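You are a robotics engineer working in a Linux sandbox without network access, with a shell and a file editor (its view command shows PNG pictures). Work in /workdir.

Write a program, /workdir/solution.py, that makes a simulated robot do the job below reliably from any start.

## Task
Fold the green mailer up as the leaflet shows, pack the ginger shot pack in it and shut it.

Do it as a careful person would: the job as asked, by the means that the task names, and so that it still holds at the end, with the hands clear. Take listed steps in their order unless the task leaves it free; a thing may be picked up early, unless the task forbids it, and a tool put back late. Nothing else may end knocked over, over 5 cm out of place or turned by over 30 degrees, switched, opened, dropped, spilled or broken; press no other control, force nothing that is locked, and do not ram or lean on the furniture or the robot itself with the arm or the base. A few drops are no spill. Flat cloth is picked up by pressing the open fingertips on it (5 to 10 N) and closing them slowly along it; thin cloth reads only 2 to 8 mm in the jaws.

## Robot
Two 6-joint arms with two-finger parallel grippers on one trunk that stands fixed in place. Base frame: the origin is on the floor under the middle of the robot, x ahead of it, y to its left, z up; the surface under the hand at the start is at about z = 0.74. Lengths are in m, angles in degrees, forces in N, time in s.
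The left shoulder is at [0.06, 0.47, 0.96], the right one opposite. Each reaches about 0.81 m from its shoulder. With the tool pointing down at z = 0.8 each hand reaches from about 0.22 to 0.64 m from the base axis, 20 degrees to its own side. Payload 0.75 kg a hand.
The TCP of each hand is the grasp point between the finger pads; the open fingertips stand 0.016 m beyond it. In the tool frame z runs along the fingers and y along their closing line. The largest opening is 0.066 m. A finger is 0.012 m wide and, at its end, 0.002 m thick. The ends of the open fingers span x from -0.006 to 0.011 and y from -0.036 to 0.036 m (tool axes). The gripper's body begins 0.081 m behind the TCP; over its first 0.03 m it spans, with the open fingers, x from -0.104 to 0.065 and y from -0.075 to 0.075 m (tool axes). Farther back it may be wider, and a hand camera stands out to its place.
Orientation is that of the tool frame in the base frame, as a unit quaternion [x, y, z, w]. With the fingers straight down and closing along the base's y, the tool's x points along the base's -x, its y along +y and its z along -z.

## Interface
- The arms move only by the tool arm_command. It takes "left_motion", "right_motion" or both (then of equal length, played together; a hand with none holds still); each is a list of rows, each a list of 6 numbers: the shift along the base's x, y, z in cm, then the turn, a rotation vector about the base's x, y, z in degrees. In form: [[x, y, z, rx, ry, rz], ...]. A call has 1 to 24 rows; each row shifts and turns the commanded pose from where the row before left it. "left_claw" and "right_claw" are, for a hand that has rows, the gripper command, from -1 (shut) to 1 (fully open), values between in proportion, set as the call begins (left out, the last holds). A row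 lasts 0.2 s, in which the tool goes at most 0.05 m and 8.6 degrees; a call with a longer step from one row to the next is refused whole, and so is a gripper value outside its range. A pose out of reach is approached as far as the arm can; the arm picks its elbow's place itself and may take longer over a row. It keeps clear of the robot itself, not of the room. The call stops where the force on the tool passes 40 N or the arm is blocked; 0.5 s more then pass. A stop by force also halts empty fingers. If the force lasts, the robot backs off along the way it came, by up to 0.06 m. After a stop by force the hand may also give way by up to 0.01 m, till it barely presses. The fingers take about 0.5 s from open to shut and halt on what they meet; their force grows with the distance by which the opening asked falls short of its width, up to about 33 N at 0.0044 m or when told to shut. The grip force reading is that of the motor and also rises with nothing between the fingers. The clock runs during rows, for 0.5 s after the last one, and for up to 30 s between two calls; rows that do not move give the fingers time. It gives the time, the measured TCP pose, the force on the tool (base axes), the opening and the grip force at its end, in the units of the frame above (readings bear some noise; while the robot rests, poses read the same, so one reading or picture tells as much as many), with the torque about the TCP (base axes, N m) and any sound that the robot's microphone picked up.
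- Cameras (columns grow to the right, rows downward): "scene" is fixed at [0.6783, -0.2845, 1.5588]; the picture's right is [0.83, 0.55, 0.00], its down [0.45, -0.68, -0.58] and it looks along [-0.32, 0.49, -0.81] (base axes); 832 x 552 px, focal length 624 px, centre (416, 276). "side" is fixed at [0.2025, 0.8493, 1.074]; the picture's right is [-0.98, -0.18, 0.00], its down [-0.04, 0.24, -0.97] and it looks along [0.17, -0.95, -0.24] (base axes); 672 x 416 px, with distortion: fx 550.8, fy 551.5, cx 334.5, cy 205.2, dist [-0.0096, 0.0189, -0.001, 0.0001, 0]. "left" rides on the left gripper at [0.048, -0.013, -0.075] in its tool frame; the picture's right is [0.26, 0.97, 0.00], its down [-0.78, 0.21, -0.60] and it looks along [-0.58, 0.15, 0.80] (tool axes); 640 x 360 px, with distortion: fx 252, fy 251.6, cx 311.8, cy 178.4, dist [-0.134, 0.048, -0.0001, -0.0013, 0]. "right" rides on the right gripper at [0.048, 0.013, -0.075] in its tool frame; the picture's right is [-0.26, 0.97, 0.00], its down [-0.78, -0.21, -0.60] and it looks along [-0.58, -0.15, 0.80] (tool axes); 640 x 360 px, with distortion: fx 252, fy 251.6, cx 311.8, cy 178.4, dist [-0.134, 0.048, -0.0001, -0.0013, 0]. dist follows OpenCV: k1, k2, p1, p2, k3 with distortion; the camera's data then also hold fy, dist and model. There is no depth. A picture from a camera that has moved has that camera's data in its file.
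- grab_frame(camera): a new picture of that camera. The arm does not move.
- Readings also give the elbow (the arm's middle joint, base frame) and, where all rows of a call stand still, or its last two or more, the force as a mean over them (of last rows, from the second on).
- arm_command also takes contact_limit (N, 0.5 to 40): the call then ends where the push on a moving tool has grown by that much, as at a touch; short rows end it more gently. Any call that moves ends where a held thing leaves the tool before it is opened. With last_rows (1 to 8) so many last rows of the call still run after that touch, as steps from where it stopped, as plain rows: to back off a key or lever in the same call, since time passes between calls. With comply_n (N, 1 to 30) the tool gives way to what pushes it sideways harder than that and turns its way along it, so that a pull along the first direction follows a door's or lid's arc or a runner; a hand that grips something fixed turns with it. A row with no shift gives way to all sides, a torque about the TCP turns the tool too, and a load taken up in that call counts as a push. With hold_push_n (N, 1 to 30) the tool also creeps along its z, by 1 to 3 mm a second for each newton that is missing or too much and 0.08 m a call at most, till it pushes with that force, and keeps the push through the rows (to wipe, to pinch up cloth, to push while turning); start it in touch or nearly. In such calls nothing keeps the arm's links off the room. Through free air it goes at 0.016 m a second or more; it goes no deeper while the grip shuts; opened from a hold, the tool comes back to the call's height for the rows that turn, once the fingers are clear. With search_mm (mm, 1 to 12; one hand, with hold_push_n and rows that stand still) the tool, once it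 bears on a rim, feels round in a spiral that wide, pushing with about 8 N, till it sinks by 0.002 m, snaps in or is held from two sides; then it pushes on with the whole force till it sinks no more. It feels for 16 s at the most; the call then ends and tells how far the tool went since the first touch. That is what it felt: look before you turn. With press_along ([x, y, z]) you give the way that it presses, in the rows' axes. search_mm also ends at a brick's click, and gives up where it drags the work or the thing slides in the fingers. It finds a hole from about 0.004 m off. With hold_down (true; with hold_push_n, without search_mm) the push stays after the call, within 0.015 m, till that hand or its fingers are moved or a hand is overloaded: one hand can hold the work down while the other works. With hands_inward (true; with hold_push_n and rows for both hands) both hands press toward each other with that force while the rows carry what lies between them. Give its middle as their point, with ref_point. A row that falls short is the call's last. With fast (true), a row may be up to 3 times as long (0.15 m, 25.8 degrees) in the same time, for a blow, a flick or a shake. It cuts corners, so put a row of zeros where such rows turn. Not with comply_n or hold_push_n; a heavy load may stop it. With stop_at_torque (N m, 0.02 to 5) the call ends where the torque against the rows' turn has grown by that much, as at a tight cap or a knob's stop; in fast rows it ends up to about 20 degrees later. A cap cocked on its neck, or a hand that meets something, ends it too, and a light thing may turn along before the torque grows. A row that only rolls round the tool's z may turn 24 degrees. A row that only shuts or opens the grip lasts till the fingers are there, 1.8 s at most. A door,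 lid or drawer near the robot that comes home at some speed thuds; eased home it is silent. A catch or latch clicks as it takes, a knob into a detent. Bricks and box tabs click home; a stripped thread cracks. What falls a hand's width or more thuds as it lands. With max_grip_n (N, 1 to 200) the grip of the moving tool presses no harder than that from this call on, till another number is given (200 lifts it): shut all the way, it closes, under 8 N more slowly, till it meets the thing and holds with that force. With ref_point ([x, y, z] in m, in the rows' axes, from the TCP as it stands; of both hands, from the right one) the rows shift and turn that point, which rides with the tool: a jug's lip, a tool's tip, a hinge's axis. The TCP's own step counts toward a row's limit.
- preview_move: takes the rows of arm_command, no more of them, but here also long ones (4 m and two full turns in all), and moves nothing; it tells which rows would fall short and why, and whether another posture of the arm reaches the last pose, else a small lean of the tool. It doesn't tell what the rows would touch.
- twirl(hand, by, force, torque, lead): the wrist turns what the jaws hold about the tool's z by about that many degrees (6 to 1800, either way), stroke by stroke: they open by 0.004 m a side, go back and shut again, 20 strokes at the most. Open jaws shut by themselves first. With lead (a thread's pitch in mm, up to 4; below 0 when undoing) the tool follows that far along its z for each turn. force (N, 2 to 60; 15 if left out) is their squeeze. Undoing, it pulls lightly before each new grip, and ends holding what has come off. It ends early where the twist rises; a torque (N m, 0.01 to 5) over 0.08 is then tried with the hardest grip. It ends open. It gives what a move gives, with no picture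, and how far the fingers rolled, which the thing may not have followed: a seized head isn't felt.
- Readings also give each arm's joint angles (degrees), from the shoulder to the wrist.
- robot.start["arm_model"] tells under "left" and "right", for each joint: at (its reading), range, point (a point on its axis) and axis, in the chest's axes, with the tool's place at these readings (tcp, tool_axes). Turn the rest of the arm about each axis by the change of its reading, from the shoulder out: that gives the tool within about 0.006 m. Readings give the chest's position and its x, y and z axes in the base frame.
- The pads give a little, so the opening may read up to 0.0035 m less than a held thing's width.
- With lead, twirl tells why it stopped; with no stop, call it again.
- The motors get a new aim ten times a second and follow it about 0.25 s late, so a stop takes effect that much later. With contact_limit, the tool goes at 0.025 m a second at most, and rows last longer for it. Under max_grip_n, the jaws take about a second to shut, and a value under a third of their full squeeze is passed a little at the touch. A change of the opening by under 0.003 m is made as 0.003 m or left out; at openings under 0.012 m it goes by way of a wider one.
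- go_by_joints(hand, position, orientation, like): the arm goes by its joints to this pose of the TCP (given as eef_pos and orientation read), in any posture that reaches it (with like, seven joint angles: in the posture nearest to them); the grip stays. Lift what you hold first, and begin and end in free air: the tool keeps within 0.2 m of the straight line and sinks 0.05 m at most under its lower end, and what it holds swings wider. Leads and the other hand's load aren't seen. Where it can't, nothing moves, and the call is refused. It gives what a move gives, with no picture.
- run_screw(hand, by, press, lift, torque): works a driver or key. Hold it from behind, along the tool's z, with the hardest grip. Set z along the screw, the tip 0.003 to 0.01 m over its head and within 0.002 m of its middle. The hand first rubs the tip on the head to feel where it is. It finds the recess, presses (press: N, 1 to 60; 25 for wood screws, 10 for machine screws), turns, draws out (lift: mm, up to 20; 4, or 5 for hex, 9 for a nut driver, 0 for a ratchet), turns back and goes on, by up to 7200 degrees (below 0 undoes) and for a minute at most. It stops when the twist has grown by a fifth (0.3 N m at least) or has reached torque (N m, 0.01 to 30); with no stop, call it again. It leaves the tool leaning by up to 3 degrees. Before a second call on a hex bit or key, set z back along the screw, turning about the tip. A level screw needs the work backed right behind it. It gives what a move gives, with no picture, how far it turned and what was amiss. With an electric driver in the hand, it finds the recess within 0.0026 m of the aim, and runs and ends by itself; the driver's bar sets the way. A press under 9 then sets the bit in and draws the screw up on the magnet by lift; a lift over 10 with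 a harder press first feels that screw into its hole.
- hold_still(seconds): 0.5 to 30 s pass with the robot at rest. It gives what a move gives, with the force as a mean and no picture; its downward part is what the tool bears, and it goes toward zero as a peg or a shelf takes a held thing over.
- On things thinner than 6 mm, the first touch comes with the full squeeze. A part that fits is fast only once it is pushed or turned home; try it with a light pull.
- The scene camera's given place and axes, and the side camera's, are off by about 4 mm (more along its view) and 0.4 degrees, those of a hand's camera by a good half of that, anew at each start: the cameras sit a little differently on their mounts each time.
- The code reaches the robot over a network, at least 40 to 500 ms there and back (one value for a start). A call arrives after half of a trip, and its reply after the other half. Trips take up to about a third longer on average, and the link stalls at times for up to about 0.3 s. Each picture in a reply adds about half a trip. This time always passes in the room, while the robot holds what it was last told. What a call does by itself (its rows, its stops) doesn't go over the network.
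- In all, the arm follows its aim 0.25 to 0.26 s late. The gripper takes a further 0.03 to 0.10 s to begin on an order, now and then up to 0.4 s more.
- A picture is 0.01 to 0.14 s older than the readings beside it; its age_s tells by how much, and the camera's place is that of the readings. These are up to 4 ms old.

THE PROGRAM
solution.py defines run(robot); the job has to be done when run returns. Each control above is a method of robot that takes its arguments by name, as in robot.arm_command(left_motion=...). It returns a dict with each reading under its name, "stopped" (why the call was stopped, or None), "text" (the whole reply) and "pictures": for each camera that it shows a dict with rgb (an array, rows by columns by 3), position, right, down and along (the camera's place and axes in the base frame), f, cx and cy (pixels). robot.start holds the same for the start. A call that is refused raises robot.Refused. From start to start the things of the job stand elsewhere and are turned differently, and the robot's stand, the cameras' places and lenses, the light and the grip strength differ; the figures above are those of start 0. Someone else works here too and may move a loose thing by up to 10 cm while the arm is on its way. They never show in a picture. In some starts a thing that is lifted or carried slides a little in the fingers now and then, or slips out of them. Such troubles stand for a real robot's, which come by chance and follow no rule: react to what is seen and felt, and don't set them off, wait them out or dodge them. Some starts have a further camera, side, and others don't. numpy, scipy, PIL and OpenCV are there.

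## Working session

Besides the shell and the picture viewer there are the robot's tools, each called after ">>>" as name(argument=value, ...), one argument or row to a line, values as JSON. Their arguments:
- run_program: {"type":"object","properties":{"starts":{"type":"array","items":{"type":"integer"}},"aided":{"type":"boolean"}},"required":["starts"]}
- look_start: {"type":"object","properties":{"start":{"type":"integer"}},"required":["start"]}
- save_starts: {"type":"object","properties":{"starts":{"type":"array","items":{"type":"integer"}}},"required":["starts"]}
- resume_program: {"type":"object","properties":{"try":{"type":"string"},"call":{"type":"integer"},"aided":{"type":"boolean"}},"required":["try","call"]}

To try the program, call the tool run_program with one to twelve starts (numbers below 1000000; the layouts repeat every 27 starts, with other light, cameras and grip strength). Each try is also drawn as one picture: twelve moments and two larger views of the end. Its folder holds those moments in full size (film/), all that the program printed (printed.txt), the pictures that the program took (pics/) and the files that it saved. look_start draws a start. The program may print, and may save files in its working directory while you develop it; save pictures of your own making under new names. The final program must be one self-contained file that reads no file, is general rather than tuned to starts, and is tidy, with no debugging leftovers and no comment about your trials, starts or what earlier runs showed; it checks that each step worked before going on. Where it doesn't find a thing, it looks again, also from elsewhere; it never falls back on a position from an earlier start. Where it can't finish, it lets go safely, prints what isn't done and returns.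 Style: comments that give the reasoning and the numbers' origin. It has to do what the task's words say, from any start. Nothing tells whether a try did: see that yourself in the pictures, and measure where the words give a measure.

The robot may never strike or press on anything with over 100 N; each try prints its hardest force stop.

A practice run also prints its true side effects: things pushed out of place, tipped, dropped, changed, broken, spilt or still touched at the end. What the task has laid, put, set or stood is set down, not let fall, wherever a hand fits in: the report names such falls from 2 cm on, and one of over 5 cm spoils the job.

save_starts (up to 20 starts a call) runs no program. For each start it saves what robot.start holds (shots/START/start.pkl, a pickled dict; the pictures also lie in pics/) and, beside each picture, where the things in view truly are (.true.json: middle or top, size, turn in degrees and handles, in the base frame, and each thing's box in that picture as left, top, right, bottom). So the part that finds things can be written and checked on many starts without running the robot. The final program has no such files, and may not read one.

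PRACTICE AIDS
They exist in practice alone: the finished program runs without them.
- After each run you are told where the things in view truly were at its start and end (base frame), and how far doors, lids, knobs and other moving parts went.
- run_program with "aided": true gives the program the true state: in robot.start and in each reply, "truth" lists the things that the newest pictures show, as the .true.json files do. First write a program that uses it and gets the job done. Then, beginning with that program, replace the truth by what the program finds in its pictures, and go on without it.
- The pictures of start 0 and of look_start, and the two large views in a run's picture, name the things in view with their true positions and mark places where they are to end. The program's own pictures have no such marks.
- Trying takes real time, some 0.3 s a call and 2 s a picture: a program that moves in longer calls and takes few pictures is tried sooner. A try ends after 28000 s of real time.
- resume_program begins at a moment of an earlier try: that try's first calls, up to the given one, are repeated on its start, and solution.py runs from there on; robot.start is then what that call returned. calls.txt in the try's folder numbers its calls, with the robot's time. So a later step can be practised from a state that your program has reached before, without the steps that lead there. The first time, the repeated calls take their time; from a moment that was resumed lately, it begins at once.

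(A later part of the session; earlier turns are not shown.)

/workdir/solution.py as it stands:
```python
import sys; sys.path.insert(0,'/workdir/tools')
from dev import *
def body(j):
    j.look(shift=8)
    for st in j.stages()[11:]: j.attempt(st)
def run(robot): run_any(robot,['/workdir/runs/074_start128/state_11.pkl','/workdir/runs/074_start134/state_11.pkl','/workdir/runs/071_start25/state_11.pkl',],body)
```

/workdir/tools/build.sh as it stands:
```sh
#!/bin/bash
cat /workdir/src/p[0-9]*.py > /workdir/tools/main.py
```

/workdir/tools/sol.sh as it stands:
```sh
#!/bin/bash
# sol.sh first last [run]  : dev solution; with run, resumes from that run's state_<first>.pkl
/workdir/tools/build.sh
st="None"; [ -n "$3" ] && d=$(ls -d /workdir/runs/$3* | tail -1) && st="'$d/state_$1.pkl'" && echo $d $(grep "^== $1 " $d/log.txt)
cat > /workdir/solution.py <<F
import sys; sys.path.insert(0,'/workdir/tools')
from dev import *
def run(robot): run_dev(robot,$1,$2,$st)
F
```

View /workdir/view/a.png

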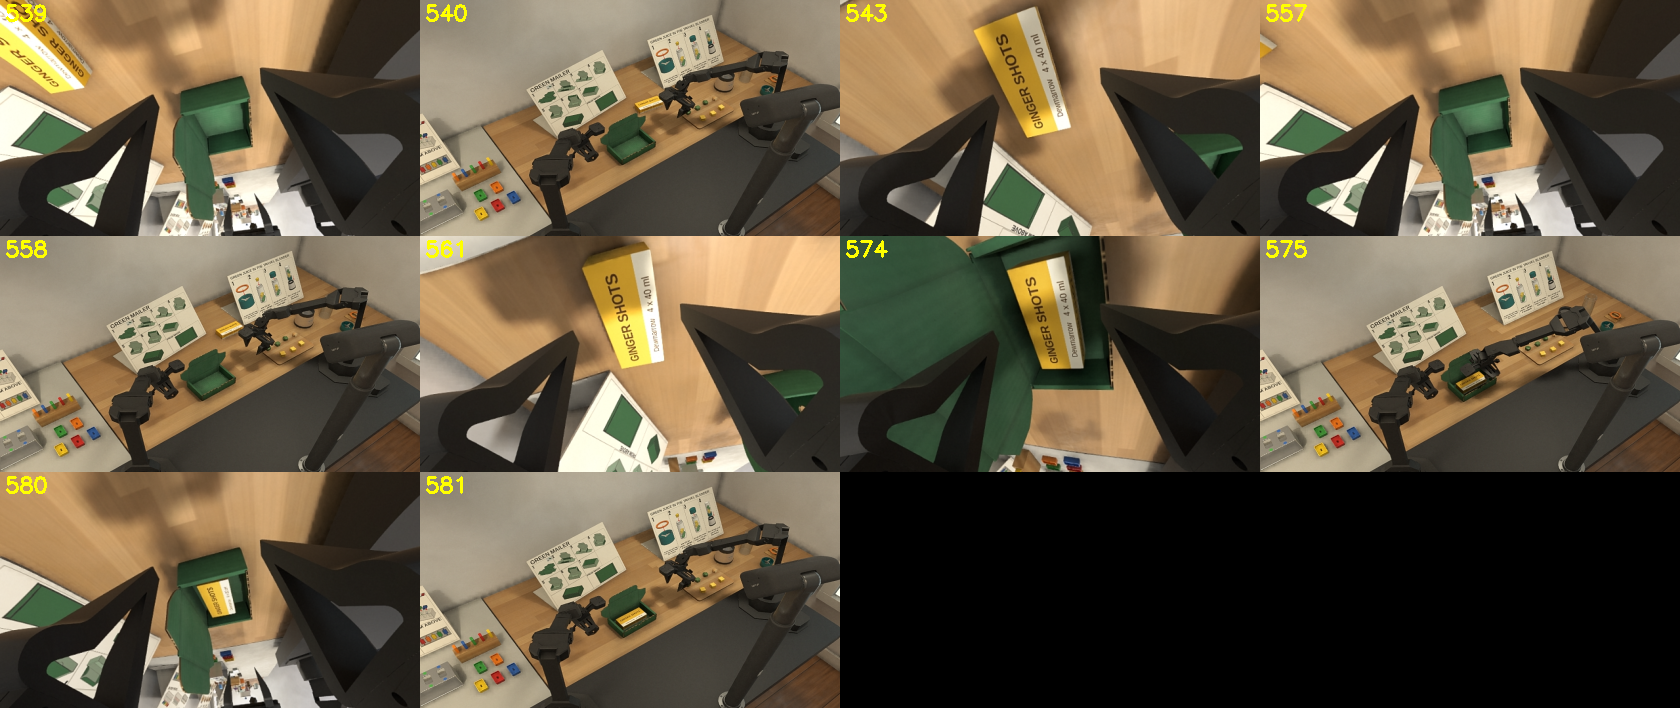

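```bash
cd /workdir; grep -l "left the tool" runs/*/log.txt | tr '\n' ' '; echo; grep -h -B2 -A2 "STOP.*\(put_pack\|park_pack\).*left the tool" runs/*/log.txt | cut -c1-170; grep -c TOOK runs/0[5-7]*/log.txt | awk -F: '{s+=$2} END {print s}'; grep -h "inhand" runs/0[5-7]*/log.txt | grep "put_pack\|park_pack" | grep -o "t[0-9]*) inhand([-0-9,]*)" | awk -F'[(),]' '{t=substr($1,2); if (t>18 || $3>6||$3<-6||$5>12) print}' | tr '\n' ' '
```

```text
runs/050_start26/log.txt runs/051_start26/log.txt runs/052_start26/log.txt runs/056_start26/log.txt runs/057_start26/log.txt runs/058_start26/log.txt runs/059_start26/log.txt runs/060_start2/log.txt runs/060_start7/log.txt runs/064_start0/log.txt runs/064_start11/log.txt runs/064_start19/log.txt runs/064_start2/log.txt runs/064_start22/log.txt runs/064_start7/log.txt runs/067_start13/log.txt runs/067_start19/log.txt runs/067_start3/log.txt runs/067_start5/log.txt runs/071_start1/log.txt runs/071_start10/log.txt runs/071_start25/log.txt runs/071_start4/log.txt runs/071_start6/log.txt runs/071_start8/log.txt runs/071_start9/log.txt runs/074_start124/log.txt runs/074_start128/log.txt runs/074_start129/log.txt runs/074_start131/log.txt runs/074_start132/log.txt runs/074_start134/log.txt 
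TOOK 512,-60,-58 err 1.5,2.6,0.2 w 55.1 lean 18
  41 park_pack:1099 r(37,284,37) e(-1,-1,-1) w56/0 | 1,0,0 pack(36,-290,18,17,t0) inhand(10,6,16)
  STOP 42 park_pack:1100 stopped in row 1 (right hand): the held thing left the tool; the commanded pose is now the measured one
  42 park_pack:1100 r(39,287,40) e(0,-0,0) w19/0 | 1,0,0 pack(55,-284,18,18,t0) inhand(8,-12,22)
TROUBLE 42 Trouble('the pack has slipped out of the fingers')
--
TOOK 506,-215,-89 err -2.6,-0.4,-0.3 w 53.4 lean 0
  501 put_pack_in:1609 r(145,218,42) e(-2,0,-3) w53/9 | 1,0,1 pack(144,-222,39,0,t0) inhand(1,-4,3)
  STOP 502 put_pack_in:1610 stopped in row 9 (right hand): the held thing left the tool; the commanded pose is now the measured one
  502 put_pack_in:1610 r(67,218,71) e(0,-0,0) w26/0 | 0,0,0 pack(102,-220,18,1,t0)
TROUBLE 502 Trouble('the pack has slipped out of the fingers')
51
t1) inhand(7,-2,2) t14) inhand(7,-2,1) t0) inhand(10,6,16) t0) inhand(8,-12,22) 
```

```bash
cd /workdir; tools/sol.sh -1 99; cat > tools/sum.sh <<'E'
#!/bin/bash
# sum.sh runprefix : troubles, stops, retries and the end state of each start
for d in /workdir/runs/$1*; do
  echo "${d##*/}: $(grep '^== ' $d/log.txt | awk '{printf "%s:%s ",$2,$4}' | sed 's/end:[0-9]* end/end/') lid $(grep -o ' lid=[0-9]*\(/[0-9]*\)\?' $d/log.txt | tail -1) took $(grep -c TOOK $d/log.txt) regrips $(grep -c '^L.*put_pack_in' $d/log.txt)"
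  grep "TROUBLE\|thud\|Error\|Trouble:\|STOP.*\(force\|block\|pack\)" $d/log.txt | cut -c1-140 | sed 's/^/      /'
done
E
chmod +x tools/sum.sh
```

```text
(no output)
```

>>> run_program(
  starts=[163,165,166,167,168,170,171,172,175,181,184,187],
  aided=true,
)

```text
start 163: the program ran to its end; ended at 1209 s after 634 calls; force stops 0; side effects: none; picture: runs/077_start163/film.png
truly, at the start (base frame, m): green mailer middle [0.311, 0.012, 0.741], turned -81.0 degrees; ginger shot pack middle [0.465, -0.211, 0.758], turned 86.0 degrees; green mailer inside top [0.315, 0.012, 0.743], turned -81.0 degrees; green mailer right inner wall middle [0.337, -0.153, 0.741], turned to 0.0 degrees (shut 90.0, open 0.0); green mailer right wall top middle [0.332, -0.126, 0.741], turned to 0.0 degrees (shut 90.0, open 0.0); green mailer left back ear middle [0.368, 0.13, 0.741], turned to 0.0 degrees (shut 90.0, open 0.0); green mailer left outer wall middle [0.293, 0.123, 0.741], turned to -0.0 degrees (shut 90.0, open 0.0); kale wad middle [0.431, -0.35, 0.764], turned -85.0 degrees; green mailer left wall top middle [0.289, 0.15, 0.741], turned to 0.0 degrees (shut 90.0, open 0.0); pineapple cube middle [0.36, -0.375, 0.764], turned -111.0 degrees; green mailer right outer wall middle [0.328, -0.099, 0.741], turned to 0.0 degrees (shut 90.0, open 0.0); green mailer back wall middle [0.386, 0.024, 0.741], turned to -0.0 degrees (shut 90.0, open 0.0); green mailer left inner wall middle [0.285, 0.176, 0.741], turned to 0.0 degrees (shut 90.0, open 0.0); green mailer right back ear middle [0.402, -0.083, 0.741], turned to 0.0 degrees (shut 90.0, open 0.0); green mailer left lid wing middle [0.447, 0.129, 0.741], turned to 0.0 degrees (shut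 90.0, open 0.0); green mailer left front ear middle [0.22, 0.106, 0.741], turned to -0.0 degrees (shut 90.0, open 0.0)
truly, at the end (base frame, m): green mailer middle [0.358, 0.003, 0.741], turned -95.0 degrees; ginger shot pack middle [0.359, 0.002, 0.761], turned 84.0 degrees; green mailer inside top [0.362, 0.002, 0.743], turned -95.0 degrees; green mailer right wall top middle [0.351, -0.082, 0.789], turned to 93.2 degrees (shut 90.0, open 0.0); green mailer left wall top middle [0.365, 0.087, 0.789], turned to 94.2 degrees (shut 90.0, open 0.0); green mailer right outer wall middle [0.35, -0.086, 0.766], turned to 89.4 degrees (shut 90.0, open 0.0); green mailer left outer wall middle [0.366, 0.091, 0.766], turned to 89.4 degrees (shut 90.0, open 0.0); green mailer left front ear middle [0.335, 0.09, 0.764], turned to 89.4 degrees (shut 90.0, open 0.0); green mailer right back ear middle [0.38, -0.085, 0.763], turned to 89.5 degrees (shut 90.0, open 0.0); green mailer right inner wall middle [0.351, -0.079, 0.766], turned to 85.9 degrees (shut 90.0, open 0.0); green mailer left inner wall middle [0.365, 0.084, 0.765], turned to 85.0 degrees (shut 90.0, open 0.0); green mailer right front ear middle [0.32, -0.08, 0.764], turned to 89.4 degrees (shut 90.0, open 0.0); green mailer right lid wing middle [0.351, -0.07, 0.77], turned to 103.1 degrees (shut 90.0, open 0.0); green mailer left lid wing middle [0.364, 0.076, 0.77], turned to 101.5 degrees (shut 90.0, open 0.0); green mailer left back ear middle [0.395, 0.085, 0.763], turned to 89.5 degrees (shut 90.0, open 0.0); kale wad middle [0.431, -0.35, 0.764], turned -85.0 degrees
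truly, parts that move: green mailer right inner wall turns from 90 (shut) to 0 (open) degrees: 0 at the start, 0 to 100.1 on the way, 85.9 at the end; green mailer right wall top turns from 90 (shut) to 0 (open) degrees: 0 at the start, -0.1 to 98 on the way, 93.2 at the end; green mailer left back ear turns from 90 (shut) to 0 (open) degrees: 0 at the start, -18.3 to 146.6 on the way, 89.5 at the end; green mailer left outer wall turns from 90 (shut) to 0 (open) degrees: -0 at the start, -0 to 90.6 on the way, 89.4 at the end; green mailer left wall top turns from 90 (shut) to 0 (open) degrees: 0 at the start, 0 to 99.7 on the way, 94.2 at the end; green mailer right outer wall turns from 90 (shut) to 0 (open) degrees: 0 at the start, 0 to 90.5 on the way, 89.4 at the end; green mailer back wall turns from 90 (shut) to 0 (open) degrees: -0 at the start, -0 to 144.3 on the way, 91.5 at the end; green mailer left inner wall turns from 90 (shut) to 0 (open) degrees: 0 at the start, 0 to 102 on the way, 85 at the end

start 165: the program ran to its end; ended at 1121 s after 607 calls; force stops 0; side effects: none; picture: runs/077_start165/film.png
truly, at the start (base frame, m): green mailer middle [0.289, -0.012, 0.741], turned -79.0 degrees; ginger shot pack middle [0.495, -0.179, 0.758], turned -51.0 degrees; green mailer inside top [0.293, -0.012, 0.743], turned -79.0 degrees; kale wad middle [0.431, -0.3, 0.764], turned -85.0 degrees; kale wad middle [0.427, -0.357, 0.764], turned -98.0 degrees; pineapple cube middle [0.36, -0.325, 0.764], turned -111.0 degrees; pineapple cube middle [0.355, -0.385, 0.764], turned -97.0 degrees; kale wad middle [0.435, -0.415, 0.764], turned -110.0 degrees; green mailer left back ear middle [0.343, 0.107, 0.741], turned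 to 0.0 degrees (shut 90.0, open 0.0); small chopping board middle [0.395, -0.385, 0.746], turned -90.0 degrees; green mailer left outer wall middle [0.268, 0.098, 0.741], turned to -0.0 degrees (shut 90.0, open 0.0); green mailer left wall top middle [0.263, 0.125, 0.741], turned to 0.0 degrees (shut 90.0, open 0.0); green mailer left inner wall middle [0.258, 0.151, 0.741], turned to 0.0 degrees (shut 90.0, open 0.0); green mailer left lid wing middle [0.422, 0.109, 0.741], turned to 0.0 degrees (shut 90.0, open 0.0); pineapple cube middle [0.363, -0.447, 0.764], turned -95.0 degrees; green mailer back wall middle [0.364, 0.002, 0.741], turned to -0.0 degrees (shut 90.0, open 0.0)
truly, at the end (base frame, m): green mailer middle [0.36, -0.005, 0.741], turned -99.0 degrees; ginger shot pack middle [0.364, -0.005, 0.761], turned 82.0 degrees; green mailer inside top [0.364, -0.006, 0.743], turned -99.0 degrees; green mailer right wall top middle [0.347, -0.089, 0.789], turned to 94.0 degrees (shut 90.0, open 0.0); green mailer left wall top middle [0.373, 0.079, 0.789], turned to 92.3 degrees (shut 90.0, open 0.0); pineapple cube middle [0.36, -0.325, 0.764], turned -111.0 degrees; green mailer right outer wall middle [0.347, -0.093, 0.766], turned to 89.4 degrees (shut 90.0, open 0.0); green mailer right back ear middle [0.376, -0.094, 0.764], turned to 89.5 degrees (shut 90.0, open 0.0); kale wad middle [0.431, -0.3, 0.764], turned -85.0 degrees; green mailer left front ear middle [0.344, 0.084, 0.764], turned to 89.4 degrees (shut 90.0, open 0.0); green mailer right inner wall middle [0.348, -0.085, 0.765], turned to 85.1 degrees (shut 90.0, open 0.0); green mailer left outer wall middle [0.374, 0.082, 0.766], turned to 89.4 degrees (shut 90.0, open 0.0); green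 mailer right lid wing middle [0.349, -0.077, 0.77], turned to 103.4 degrees (shut 90.0, open 0.0); green mailer right front ear middle [0.317, -0.084, 0.764], turned to 89.4 degrees (shut 90.0, open 0.0); green mailer left inner wall middle [0.373, 0.075, 0.766], turned to 86.8 degrees (shut 90.0, open 0.0); green mailer left lid wing middle [0.372, 0.068, 0.77], turned to 102.0 degrees (shut 90.0, open 0.0)
truly, parts that move: green mailer left back ear turns from 90 (shut) to 0 (open) degrees: 0 at the start, -11.7 to 147.4 on the way, 89.4 at the end; green mailer left outer wall turns from 90 (shut) to 0 (open) degrees: -0 at the start, -0 to 90.6 on the way, 89.4 at the end; green mailer left wall top turns from 90 (shut) to 0 (open) degrees: 0 at the start, 0 to 99.9 on the way, 92.3 at the end; green mailer left inner wall turns from 90 (shut) to 0 (open) degrees: 0 at the start, 0 to 100.1 on the way, 86.8 at the end; green mailer left lid wing turns from 90 (shut) to 0 (open) degrees: 0 at the start, 0 to 172 on the way, 102 at the end; green mailer back wall turns from 90 (shut) to 0 (open) degrees: -0 at the start, -0 to 141.6 on the way, 91.2 at the end; green mailer right inner wall turns from 90 (shut) to 0 (open) degrees: 0 at the start, 0 to 100.6 on the way, 85.1 at the end; green mailer right wall top turns from 90 (shut) to 0 (open) degrees: 0 at the start, -0.1 to 97.7 on the way, 94 at the end

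start 166: the program ran to its end; ended at 1499 s after 806 calls; force stops 0; side effects: none; picture: runs/077_start166/film.png
truly, at the start (base frame, m): green mailer middle [0.274, -0.063, 0.741], turned -94.0 degrees; ginger shot pack middle [0.568, -0.273, 0.758], turned 27.0 degrees; green mailer inside top [0.278, -0.064, 0.743], turned -94.0 degrees; pineapple cube middle [0.36, -0.375, 0.764], turned -111.0 degrees; kale wad middle [0.431, -0.35, 0.764], turned -85.0 degrees; pineapple cube middle [0.355, -0.435, 0.764], turned -97.0 degrees; kale wad middle [0.427, -0.407, 0.764], turned -98.0 degrees; green mailer right inner wall middle [0.263, -0.23, 0.741], turned to 0.0 degrees (shut 90.0, open 0.0); green mailer right wall top middle [0.265, -0.203, 0.741], turned to 0.0 degrees (shut 90.0, open 0.0); green mailer right back ear middle [0.342, -0.176, 0.741], turned to 0.0 degrees (shut 90.0, open 0.0); small chopping board middle [0.395, -0.435, 0.746], turned -90.0 degrees; green mailer right outer wall middle [0.267, -0.176, 0.741], turned to 0.0 degrees (shut 90.0, open 0.0); kale wad middle [0.435, -0.465, 0.764], turned -110.0 degrees; green mailer right lid wing middle [0.42, -0.168, 0.741], turned to 0.0 degrees (shut 90.0, open 0.0); pineapple cube middle [0.363, -0.497, 0.764], turned -95.0 degrees; green mailer left outer wall middle [0.282, 0.049, 0.741], turned to -0.0 degrees (shut 90.0, open 0.0)
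truly, at the end (base frame, m): green mailer middle [0.358, -0.005, 0.741], turned -89.0 degrees; ginger shot pack middle [0.568, -0.273, 0.758], turned 27.0 degrees; green mailer inside top [0.362, -0.005, 0.743], turned -89.0 degrees; green mailer left lid wing middle [0.41, 0.089, 0.842], turned to 1.2 degrees (shut 90.0, open 0.0); green mailer right lid wing middle [0.411, -0.099, 0.842], turned to 1.4 degrees (shut 90.0, open 0.0); green mailer left wall top middle [0.357, 0.08, 0.789], turned to 94.7 degrees (shut 90.0, open 0.0); green mailer right wall top middle [0.359, -0.09, 0.789], turned to 92.5 degrees (shut 90.0, open 0.0); green mailer left outer wall middle [0.357, 0.083, 0.766], turned to 89.4 degrees (shut 90.0, open 0.0); green mailer right outer wall middle [0.359, -0.094, 0.766], turned to 89.4 degrees (shut 90.0, open 0.0); green mailer left front ear middle [0.327, 0.08, 0.764], turned to 89.4 degrees (shut 90.0, open 0.0); green mailer left inner wall middle [0.357, 0.076, 0.765], turned to 84.4 degrees (shut 90.0, open 0.0); green mailer right front ear middle [0.329, -0.091, 0.764], turned to 89.4 degrees (shut 90.0, open 0.0); green mailer left back ear middle [0.387, 0.08, 0.764], turned to 89.4 degrees (shut 90.0, open 0.0); green mailer right inner wall middle [0.359, -0.087, 0.766], turned to 86.7 degrees (shut 90.0, open 0.0); green mailer right back ear middle [0.389, -0.09, 0.764], turned to 89.4 degrees (shut 90.0, open 0.0); kale wad middle [0.431, -0.35, 0.764], turned -85.0 degrees
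truly, parts that move: green mailer right inner wall turns from 90 (shut) to 0 (open) degrees: 0 at the start, 0 to 108.3 on the way, 86.7 at the end; green mailer right wall top turns from 90 (shut) to 0 (open) degrees: 0 at the start, -0.1 to 98.8 on the way, 92.5 at the end; green mailer right back ear turns from 90 (shut) to 0 (open) degrees: 0 at the start, -15 to 148.4 on the way, 89.4 at the end; green mailer right outer wall turns from 90 (shut) to 0 (open) degrees: 0 at the start, 0 to 90.5 on the way, 89.4 at the end; green mailer right lid wing turns from 90 (shut) to 0 (open) degrees: 0 at the start, 0 to 2 on the way, 1.4 at the end; green mailer left outer wall turns from 90 (shut) to 0 (open) degrees: -0 at the start, -0 to 90.6 on the way, 89.4 at the end; green mailer right front ear turns from 90 (shut) to 0 (open) degrees: -0 at the start, -6 to 144.6 on the way, 89.4 at the end; green mailer back wall turns from 90 (shut) to 0 (open) degrees: -0 at the start, -0 to 143.2 on the way, 89.4 at the end
While putting the pack in: the pack could not be gripped.
While putting the pack in: the pack could not be gripped.
While putting the pack in: the pack could not be gripped.
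While putting the pack in: the pack could not be gripped.

start 167: the program ran to its end; ended at 1304 s after 641 calls; force stops 0; side effects: none; picture: runs/077_start167/film.png
truly, at the start (base frame, m): green mailer middle [0.391, -0.025, 0.741], turned -89.0 degrees; ginger shot pack middle [0.603, -0.212, 0.758], turned -118.0 degrees; green mailer inside top [0.395, -0.024, 0.743], turned -89.0 degrees; green mailer left inner wall middle [0.387, 0.142, 0.741], turned to 0.0 degrees (shut 90.0, open 0.0); green mailer left wall top middle [0.388, 0.115, 0.741], turned to 0.0 degrees (shut 90.0, open 0.0); green mailer left outer wall middle [0.389, 0.088, 0.741], turned to -0.0 degrees (shut 90.0, open 0.0); green mailer left back ear middle [0.464, 0.085, 0.741], turned to 0.0 degrees (shut 90.0, open 0.0); green mailer left front ear middle [0.314, 0.081, 0.741], turned to -0.0 degrees (shut 90.0, open 0.0); green mailer right inner wall middle [0.395, -0.191, 0.741], turned to 0.0 degrees (shut 90.0, open 0.0); green mailer right wall top middle [0.394, -0.164, 0.741], turned to 0.0 degrees (shut 90.0, open 0.0); green mailer left lid wing middle [0.542, 0.073, 0.741], turned to 0.0 degrees (shut 90.0, open 0.0); green mailer right outer wall middle [0.394, -0.137, 0.741], turned to 0.0 degrees (shut 90.0, open 0.0); green mailer right front ear middle [0.318, -0.134, 0.741], turned to -0.0 degrees (shut 90.0, open 0.0); green mailer back wall middle [0.468, -0.023, 0.741], turned to -0.0 degrees (shut 90.0, open 0.0); green mailer front wall middle [0.315, -0.026, 0.741], turned to 0.0 degrees (shut 90.0, open 0.0); pineapple cube middle [0.41, -0.375, 0.764], turned -111.0 degrees
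truly, at the end (base frame, m): green mailer middle [0.356, 0.003, 0.741], turned -94.0 degrees; ginger shot pack middle [0.352, 0.007, 0.761], turned -94.0 degrees; green mailer inside top [0.36, 0.002, 0.743], turned -94.0 degrees; green mailer right wall top middle [0.35, -0.082, 0.789], turned to 94.3 degrees (shut 90.0, open 0.0); green mailer left wall top middle [0.362, 0.088, 0.789], turned to 89.9 degrees (shut 90.0, open 0.0); green mailer right outer wall middle [0.35, -0.086, 0.766], turned to 89.4 degrees (shut 90.0, open 0.0); green mailer left outer wall middle [0.362, 0.091, 0.766], turned to 89.4 degrees (shut 90.0, open 0.0); green mailer left front ear middle [0.332, 0.09, 0.764], turned to 89.4 degrees (shut 90.0, open 0.0); green mailer left inner wall middle [0.362, 0.084, 0.766], turned to 89.2 degrees (shut 90.0, open 0.0); green mailer right inner wall middle [0.35, -0.078, 0.765], turned to 84.8 degrees (shut 90.0, open 0.0); green mailer right back ear middle [0.379, -0.084, 0.764], turned to 89.5 degrees (shut 90.0, open 0.0); green mailer right front ear middle [0.32, -0.08, 0.764], turned to 89.4 degrees (shut 90.0, open 0.0); green mailer left lid wing middle [0.361, 0.076, 0.77], turned to 102.1 degrees (shut 90.0, open 0.0); green mailer right lid wing middle [0.351, -0.07, 0.77], turned to 103.4 degrees (shut 90.0, open 0.0); green mailer left back ear middle [0.391, 0.086, 0.764], turned to 89.5 degrees (shut 90.0, open 0.0); pineapple cube middle [0.41, -0.375, 0.764], turned -111.0 degrees
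truly, parts that move: green mailer left inner wall turns from 90 (shut) to 0 (open) degrees: 0 at the start, 0 to 109 on the way, 89.2 at the end; green mailer left wall top turns from 90 (shut) to 0 (open) degrees: 0 at the start, 0 to 99.7 on the way, 89.9 at the end; green mailer left outer wall turns from 90 (shut) to 0 (open) degrees: -0 at the start, -0 to 90.6 on the way, 89.4 at the end; green mailer left back ear turns from 90 (shut) to 0 (open) degrees: 0 at the start, -13.7 to 150.2 on the way, 89.5 at the end; green mailer left front ear turns from 90 (shut) to 0 (open) degrees: -0 at the start, -11.4 to 145.9 on the way, 89.4 at the end; green mailer right inner wall turns from 90 (shut) to 0 (open) degrees: 0 at the start, 0 to 98.5 on the way, 84.8 at the end; green mailer right wall top turns from 90 (shut) to 0 (open) degrees: 0 at the start, -0.2 to 98.9 on the way, 94.3 at the end; green mailer left lid wing turns from 90 (shut) to 0 (open) degrees: 0 at the start, 0 to 172 on the way, 102.1 at the end

start 168: the program ran to its end; ended at 1313 s after 606 calls; force stops 0; side effects: none; picture: runs/077_start168/film.png
truly, at the start (base frame, m): green mailer middle [0.333, 0.093, 0.741], turned -111.0 degrees; ginger shot pack middle [0.421, -0.131, 0.758], turned -167.0 degrees; green mailer inside top [0.336, 0.091, 0.743], turned -111.0 degrees; kale wad middle [0.381, -0.25, 0.764], turned -85.0 degrees; green mailer right lid wing middle [0.443, -0.049, 0.741], turned to 0.0 degrees (shut 90.0, open 0.0); green mailer right back ear middle [0.365, -0.034, 0.741], turned to 0.0 degrees (shut 90.0, open 0.0); pineapple cube middle [0.31, -0.275, 0.764], turned -111.0 degrees; green mailer right inner wall middle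 [0.274, -0.063, 0.741], turned to 0.0 degrees (shut 90.0, open 0.0); kale wad middle [0.377, -0.307, 0.764], turned -98.0 degrees; green mailer right wall top middle [0.283, -0.038, 0.741], turned to 0.0 degrees (shut 90.0, open 0.0); green mailer right outer wall middle [0.293, -0.012, 0.741], turned to 0.0 degrees (shut 90.0, open 0.0); green mailer front wall middle [0.261, 0.12, 0.741], turned to 0.0 degrees (shut 90.0, open 0.0); green mailer left front ear middle [0.3, 0.22, 0.741], turned to -0.0 degrees (shut 90.0, open 0.0); green mailer left outer wall middle [0.372, 0.198, 0.741], turned to -0.0 degrees (shut 90.0, open 0.0); green mailer left wall top middle [0.382, 0.224, 0.741], turned to 0.0 degrees (shut 90.0, open 0.0); green mailer lid middle [0.474, 0.04, 0.741], turned to -0.0 degrees (shut 90.0, open 0.0)
truly, at the end (base frame, m): green mailer middle [0.349, -0.006, 0.741], turned -93.0 degrees; ginger shot pack middle [0.352, -0.004, 0.761], turned -93.0 degrees; green mailer inside top [0.353, -0.007, 0.743], turned -93.0 degrees; kale wad middle [0.381, -0.25, 0.764], turned -85.0 degrees; pineapple cube middle [0.31, -0.275, 0.764], turned -111.0 degrees; green mailer right wall top middle [0.344, -0.092, 0.789], turned to 92.7 degrees (shut 90.0, open 0.0); green mailer left wall top middle [0.354, 0.079, 0.789], turned to 89.7 degrees (shut 90.0, open 0.0); kale wad middle [0.377, -0.307, 0.764], turned -98.0 degrees; green mailer right outer wall middle [0.344, -0.095, 0.766], turned to 89.4 degrees (shut 90.0, open 0.0); green mailer left outer wall middle [0.354, 0.082, 0.766], turned to 89.4 degrees (shut 90.0, open 0.0); green mailer left front ear middle [0.324, 0.08, 0.764], turned to 89.4 degrees (shut 90.0, open 0.0); pineapple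 cube middle [0.305, -0.335, 0.764], turned -97.0 degrees; green mailer right inner wall middle [0.345, -0.088, 0.766], turned to 86.5 degrees (shut 90.0, open 0.0); green mailer right front ear middle [0.314, -0.09, 0.764], turned to 89.4 degrees (shut 90.0, open 0.0); green mailer right back ear middle [0.374, -0.093, 0.764], turned to 89.5 degrees (shut 90.0, open 0.0); green mailer left inner wall middle [0.354, 0.075, 0.766], turned to 89.5 degrees (shut 90.0, open 0.0)
truly, parts that move: green mailer right lid wing turns from 90 (shut) to 0 (open) degrees: 0 at the start, 0 to 172 on the way, 103.4 at the end; green mailer right back ear turns from 90 (shut) to 0 (open) degrees: 0 at the start, -19.5 to 150 on the way, 89.5 at the end; green mailer right inner wall turns from 90 (shut) to 0 (open) degrees: 0 at the start, 0 to 99.4 on the way, 86.5 at the end; green mailer right wall top turns from 90 (shut) to 0 (open) degrees: 0 at the start, -0.2 to 99 on the way, 92.7 at the end; green mailer right outer wall turns from 90 (shut) to 0 (open) degrees: 0 at the start, 0 to 90.6 on the way, 89.4 at the end; green mailer front wall turns from 90 (shut) to 0 (open) degrees: 0 at the start, 0 to 138.5 on the way, 89.3 at the end; green mailer left front ear turns from 90 (shut) to 0 (open) degrees: -0 at the start, -8.4 to 143.7 on the way, 89.4 at the end; green mailer left outer wall turns from 90 (shut) to 0 (open) degrees: -0 at the start, -0 to 90.6 on the way, 89.4 at the end

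start 170: the program ran to its end; ended at 1143 s after 625 calls; force stops 0; side effects: none; picture: runs/077_start170/film.png
truly, at the start (base frame, m): green mailer middle [0.281, 0.052, 0.741], turned -100.0 degrees; ginger shot pack middle [0.394, -0.21, 0.758], turned 71.0 degrees; green mailer inside top [0.285, 0.051, 0.743], turned -100.0 degrees; green mailer left outer wall middle [0.3, 0.162, 0.741], turned to -0.0 degrees (shut 90.0, open 0.0); green mailer left front ear middle [0.225, 0.17, 0.741], turned to -0.0 degrees (shut 90.0, open 0.0); green mailer front wall middle [0.206, 0.064, 0.741], turned to 0.0 degrees (shut 90.0, open 0.0); green mailer left wall top middle [0.305, 0.189, 0.741], turned to 0.0 degrees (shut 90.0, open 0.0); green mailer right inner wall middle [0.253, -0.113, 0.741], turned to 0.0 degrees (shut 90.0, open 0.0); green mailer left back ear middle [0.374, 0.145, 0.741], turned to 0.0 degrees (shut 90.0, open 0.0); green mailer back wall middle [0.357, 0.039, 0.741], turned to -0.0 degrees (shut 90.0, open 0.0); green mailer right wall top middle [0.258, -0.086, 0.741], turned to 0.0 degrees (shut 90.0, open 0.0); green mailer left inner wall middle [0.309, 0.216, 0.741], turned to 0.0 degrees (shut 90.0, open 0.0); green mailer right back ear middle [0.337, -0.067, 0.741], turned to 0.0 degrees (shut 90.0, open 0.0); green mailer right outer wall middle [0.262, -0.059, 0.741], turned to 0.0 degrees (shut 90.0, open 0.0); kale wad middle [0.381, -0.35, 0.764], turned -85.0 degrees; green mailer right lid wing middle [0.416, -0.067, 0.741], turned to 0.0 degrees (shut 90.0, open 0.0)
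truly, at the end (base frame, m): green mailer middle [0.358, -0.002, 0.741], turned -99.0 degrees; ginger shot pack middle [0.363, -0.004, 0.761], turned 81.0 degrees; green mailer inside top [0.362, -0.003, 0.743], turned -99.0 degrees; green mailer left wall top middle [0.371, 0.082, 0.79], turned to 88.8 degrees (shut 90.0, open 0.0); green mailer right wall top middle [0.345, -0.087, 0.789], turned to 94.3 degrees (shut 90.0, open 0.0); green mailer left front ear middle [0.341, 0.086, 0.764], turned to 89.4 degrees (shut 90.0, open 0.0); green mailer left outer wall middle [0.372, 0.085, 0.766], turned to 89.4 degrees (shut 90.0, open 0.0); green mailer right outer wall middle [0.345, -0.09, 0.766], turned to 89.4 degrees (shut 90.0, open 0.0); green mailer right back ear middle [0.374, -0.091, 0.764], turned to 89.5 degrees (shut 90.0, open 0.0); green mailer left inner wall middle [0.371, 0.078, 0.766], turned to 90.3 degrees (shut 90.0, open 0.0); green mailer right inner wall middle [0.346, -0.083, 0.765], turned to 84.8 degrees (shut 90.0, open 0.0); green mailer left lid wing middle [0.369, 0.07, 0.77], turned to 101.4 degrees (shut 90.0, open 0.0); green mailer right lid wing middle [0.347, -0.075, 0.77], turned to 103.4 degrees (shut 90.0, open 0.0); green mailer right front ear middle [0.316, -0.082, 0.764], turned to 89.4 degrees (shut 90.0, open 0.0); green mailer left back ear middle [0.4, 0.077, 0.763], turned to 89.5 degrees (shut 90.0, open 0.0); kale wad middle [0.381, -0.35, 0.764], turned -85.0 degrees
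truly, parts that move: green mailer left outer wall turns from 90 (shut) to 0 (open) degrees: -0 at the start, -0 to 90.6 on the way, 89.4 at the end; green mailer left front ear turns from 90 (shut) to 0 (open) degrees: -0 at the start, -13.4 to 147.6 on the way, 89.4 at the end; green mailer front wall turns from 90 (shut) to 0 (open) degrees: 0 at the start, 0 to 140.9 on the way, 89 at the end; green mailer left wall top turns from 90 (shut) to 0 (open) degrees: 0 at the start, 0 to 99.5 on the way, 88.8 at the end; green mailer right inner wall turns from 90 (shut) to 0 (open) degrees: 0 at the start, 0 to 109 on the way, 84.8 at the end; green mailer left back ear turns from 90 (shut) to 0 (open) degrees: 0 at the start, -16.1 to 149.2 on the way, 89.5 at the end; green mailer back wall turns from 90 (shut) to 0 (open) degrees: -0 at the start, -0 to 143.5 on the way, 91.5 at the end; green mailer right wall top turns from 90 (shut) to 0 (open) degrees: 0 at the start, -0.2 to 98.7 on the way, 94.3 at the end

start 171: the program ran to its end; ended at 1246 s after 634 calls; force stops 0; side effects: none; picture: runs/077_start171/film.png
truly, at the start (base frame, m): green mailer middle [0.314, 0.214, 0.741], turned -84.0 degrees; ginger shot pack middle [0.448, -0.11, 0.758], turned -9.0 degrees; green mailer inside top [0.318, 0.215, 0.743], turned -84.0 degrees; green mailer left lid wing middle [0.456, 0.324, 0.741], turned to 0.0 degrees (shut 90.0, open 0.0); green mailer left back ear middle [0.377, 0.329, 0.741], turned to 0.0 degrees (shut 90.0, open 0.0); green mailer right inner wall middle [0.331, 0.049, 0.741], turned to 0.0 degrees (shut 90.0, open 0.0); green mailer right wall top middle [0.329, 0.075, 0.741], turned to 0.0 degrees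 (shut 90.0, open 0.0); green mailer lid middle [0.464, 0.231, 0.741], turned to -0.0 degrees (shut 90.0, open 0.0); green mailer right outer wall middle [0.326, 0.103, 0.741], turned to -0.0 degrees (shut 90.0, open 0.0); green mailer left wall top middle [0.299, 0.354, 0.741], turned to 0.0 degrees (shut 90.0, open 0.0); green mailer left outer wall middle [0.302, 0.326, 0.741], turned to -0.0 degrees (shut 90.0, open 0.0); green mailer back wall middle [0.39, 0.223, 0.741], turned to -0.0 degrees (shut 90.0, open 0.0); green mailer left inner wall middle [0.296, 0.38, 0.741], turned to 0.0 degrees (shut 90.0, open 0.0); green mailer tuck flap middle [0.535, 0.238, 0.741], turned to 0.0 degrees (shut 90.0, open 0.0); green mailer right back ear middle [0.4, 0.116, 0.741], turned to 0.0 degrees (shut 90.0, open 0.0); green mailer right front ear middle [0.25, 0.1, 0.741], turned to -0.0 degrees (shut 90.0, open 0.0)
truly, at the end (base frame, m): green mailer middle [0.361, 0.015, 0.741], turned -95.0 degrees; ginger shot pack middle [0.363, 0.016, 0.761], turned 84.0 degrees; green mailer inside top [0.365, 0.015, 0.743], turned -95.0 degrees; kale wad middle [0.381, -0.25, 0.764], turned -85.0 degrees; pineapple cube middle [0.31, -0.275, 0.764], turned -111.0 degrees; green mailer left wall top middle [0.368, 0.1, 0.789], turned to 90.3 degrees (shut 90.0, open 0.0); green mailer right wall top middle [0.354, -0.07, 0.789], turned to 92.4 degrees (shut 90.0, open 0.0); kale wad middle [0.377, -0.307, 0.764], turned -98.0 degrees; green mailer left outer wall middle [0.368, 0.103, 0.766], turned to 89.4 degrees (shut 90.0, open 0.0); green mailer left front ear middle [0.338, 0.102, 0.764], turned to 89.4 degrees (shut 90.0, open 0.0); green mailer right outer wall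 middle [0.354, -0.073, 0.766], turned to 89.4 degrees (shut 90.0, open 0.0); green mailer left inner wall middle [0.368, 0.096, 0.766], turned to 88.9 degrees (shut 90.0, open 0.0); green mailer left lid wing middle [0.367, 0.088, 0.77], turned to 101.7 degrees (shut 90.0, open 0.0); green mailer right back ear middle [0.383, -0.072, 0.763], turned to 89.5 degrees (shut 90.0, open 0.0); green mailer right inner wall middle [0.354, -0.066, 0.766], turned to 86.7 degrees (shut 90.0, open 0.0); green mailer right front ear middle [0.324, -0.067, 0.764], turned to 89.4 degrees (shut 90.0, open 0.0)
truly, parts that move: green mailer left lid wing turns from 90 (shut) to 0 (open) degrees: 0 at the start, 0 to 172 on the way, 101.7 at the end; green mailer left back ear turns from 90 (shut) to 0 (open) degrees: 0 at the start, -17.4 to 144.7 on the way, 89.5 at the end; green mailer right inner wall turns from 90 (shut) to 0 (open) degrees: 0 at the start, 0 to 99.7 on the way, 86.7 at the end; green mailer right wall top turns from 90 (shut) to 0 (open) degrees: 0 at the start, -0.2 to 98.7 on the way, 92.4 at the end; green mailer lid turns from 90 (shut) to 0 (open) degrees: -0 at the start, -1.7 to 91.2 on the way, 91.2 at the end; green mailer right outer wall turns from 90 (shut) to 0 (open) degrees: -0 at the start, -0 to 90.6 on the way, 89.4 at the end; green mailer left wall top turns from 90 (shut) to 0 (open) degrees: 0 at the start, 0 to 99.3 on the way, 90.3 at the end; green mailer left outer wall turns from 90 (shut) to 0 (open) degrees: -0 at the start, -0 to 90.6 on the way, 89.4 at the end

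start 172: the program ran to its end; ended at 191 s after 97 calls; force stops 0; side effects: none; picture: runs/077_start172/film.png
truly, at the start (base frame, m): green mailer middle [0.326, 0.103, 0.741], turned -68.0 degrees; ginger shot pack middle [0.427, -0.116, 0.758], turned 15.0 degrees; green mailer inside top [0.33, 0.104, 0.743], turned -68.0 degrees; green mailer left back ear middle [0.357, 0.23, 0.741], turned to 0.0 degrees (shut 90.0, open 0.0); green mailer back wall middle [0.397, 0.131, 0.741], turned to -0.0 degrees (shut 90.0, open 0.0); green mailer right inner wall middle [0.387, -0.052, 0.741], turned to 0.0 degrees (shut 90.0, open 0.0); green mailer left lid wing middle [0.434, 0.246, 0.741], turned to 0.0 degrees (shut 90.0, open 0.0); green mailer left outer wall middle [0.285, 0.207, 0.741], turned to -0.0 degrees (shut 90.0, open 0.0); green mailer right front ear middle [0.296, -0.025, 0.741], turned to -0.0 degrees (shut 90.0, open 0.0); green mailer right wall top middle [0.378, -0.027, 0.741], turned to 0.0 degrees (shut 90.0, open 0.0); green mailer left wall top middle [0.275, 0.233, 0.741], turned to 0.0 degrees (shut 90.0, open 0.0); green mailer lid middle [0.467, 0.158, 0.741], turned to -0.0 degrees (shut 90.0, open 0.0); green mailer right outer wall middle [0.368, -0.002, 0.741], turned to 0.0 degrees (shut 90.0, open 0.0); green mailer left inner wall middle [0.265, 0.258, 0.741], turned to 0.0 degrees (shut 90.0, open 0.0); green mailer left front ear middle [0.217, 0.175, 0.741], turned to -0.0 degrees (shut 90.0, open 0.0); kale wad middle [0.381, -0.3, 0.764], turned -85.0 degrees
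truly, at the end (base frame, m): green mailer middle [0.326, 0.103, 0.741], turned -68.0 degrees; ginger shot pack middle [0.427, -0.116, 0.758], turned 15.0 degrees; green mailer inside top [0.33, 0.104, 0.743], turned -68.0 degrees; kale wad middle [0.381, -0.3, 0.764], turned -85.0 degrees; pineapple cube middle [0.31, -0.325, 0.764], turned -111.0 degrees; kale wad middle [0.377, -0.357, 0.764], turned -98.0 degrees; green mailer left inner wall middle [0.265, 0.258, 0.741], turned to 0.0 degrees (shut 90.0, open 0.0); pineapple cube middle [0.305, -0.385, 0.764], turned -97.0 degrees; green mailer left back ear middle [0.357, 0.23, 0.741], turned to 0.0 degrees (shut 90.0, open 0.0); green mailer left wall top middle [0.275, 0.233, 0.741], turned to 0.0 degrees (shut 90.0, open 0.0); green mailer left outer wall middle [0.285, 0.207, 0.741], turned to -0.0 degrees (shut 90.0, open 0.0); green mailer left lid wing middle [0.434, 0.246, 0.741], turned to 0.0 degrees (shut 90.0, open 0.0); small chopping board middle [0.345, -0.385, 0.746], turned -90.0 degrees; kale wad middle [0.385, -0.415, 0.764], turned -110.0 degrees; pineapple cube middle [0.313, -0.447, 0.764], turned -95.0 degrees; green mailer left front ear middle [0.217, 0.175, 0.741], turned to -0.0 degrees (shut 90.0, open 0.0)
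truly, parts that move: green mailer left back ear turns from 90 (shut) to 0 (open) degrees: 0 at the start, 0 to 0 on the way, 0 at the end; green mailer back wall turns from 90 (shut) to 0 (open) degrees: -0 at the start, -0 to -0 on the way, -0 at the end; green mailer right inner wall turns from 90 (shut) to 0 (open) degrees: 0 at the start, 0 to 0 on the way, 0 at the end; green mailer left lid wing turns from 90 (shut) to 0 (open) degrees: 0 at the start, 0 to 0 on the way, 0 at the end; green mailer left outer wall turns from 90 (shut) to 0 (open) degrees: -0 at the start, -0 to -0 on the way, -0 at the end; green mailer right front ear turns from 90 (shut) to 0 (open) degrees: -0 at the start, -0 to -0 on the way, -0 at the end; green mailer right wall top turns from 90 (shut) to 0 (open) degrees: 0 at the start, 0 to 0 on the way, 0 at the end; green mailer left wall top turns from 90 (shut) to 0 (open) degrees: 0 at the start, 0 to 0 on the way, 0 at the end

start 175: the program ran to its end; ended at 1384 s after 622 calls; force stops 0; side effects: none; picture: runs/077_start175/film.png
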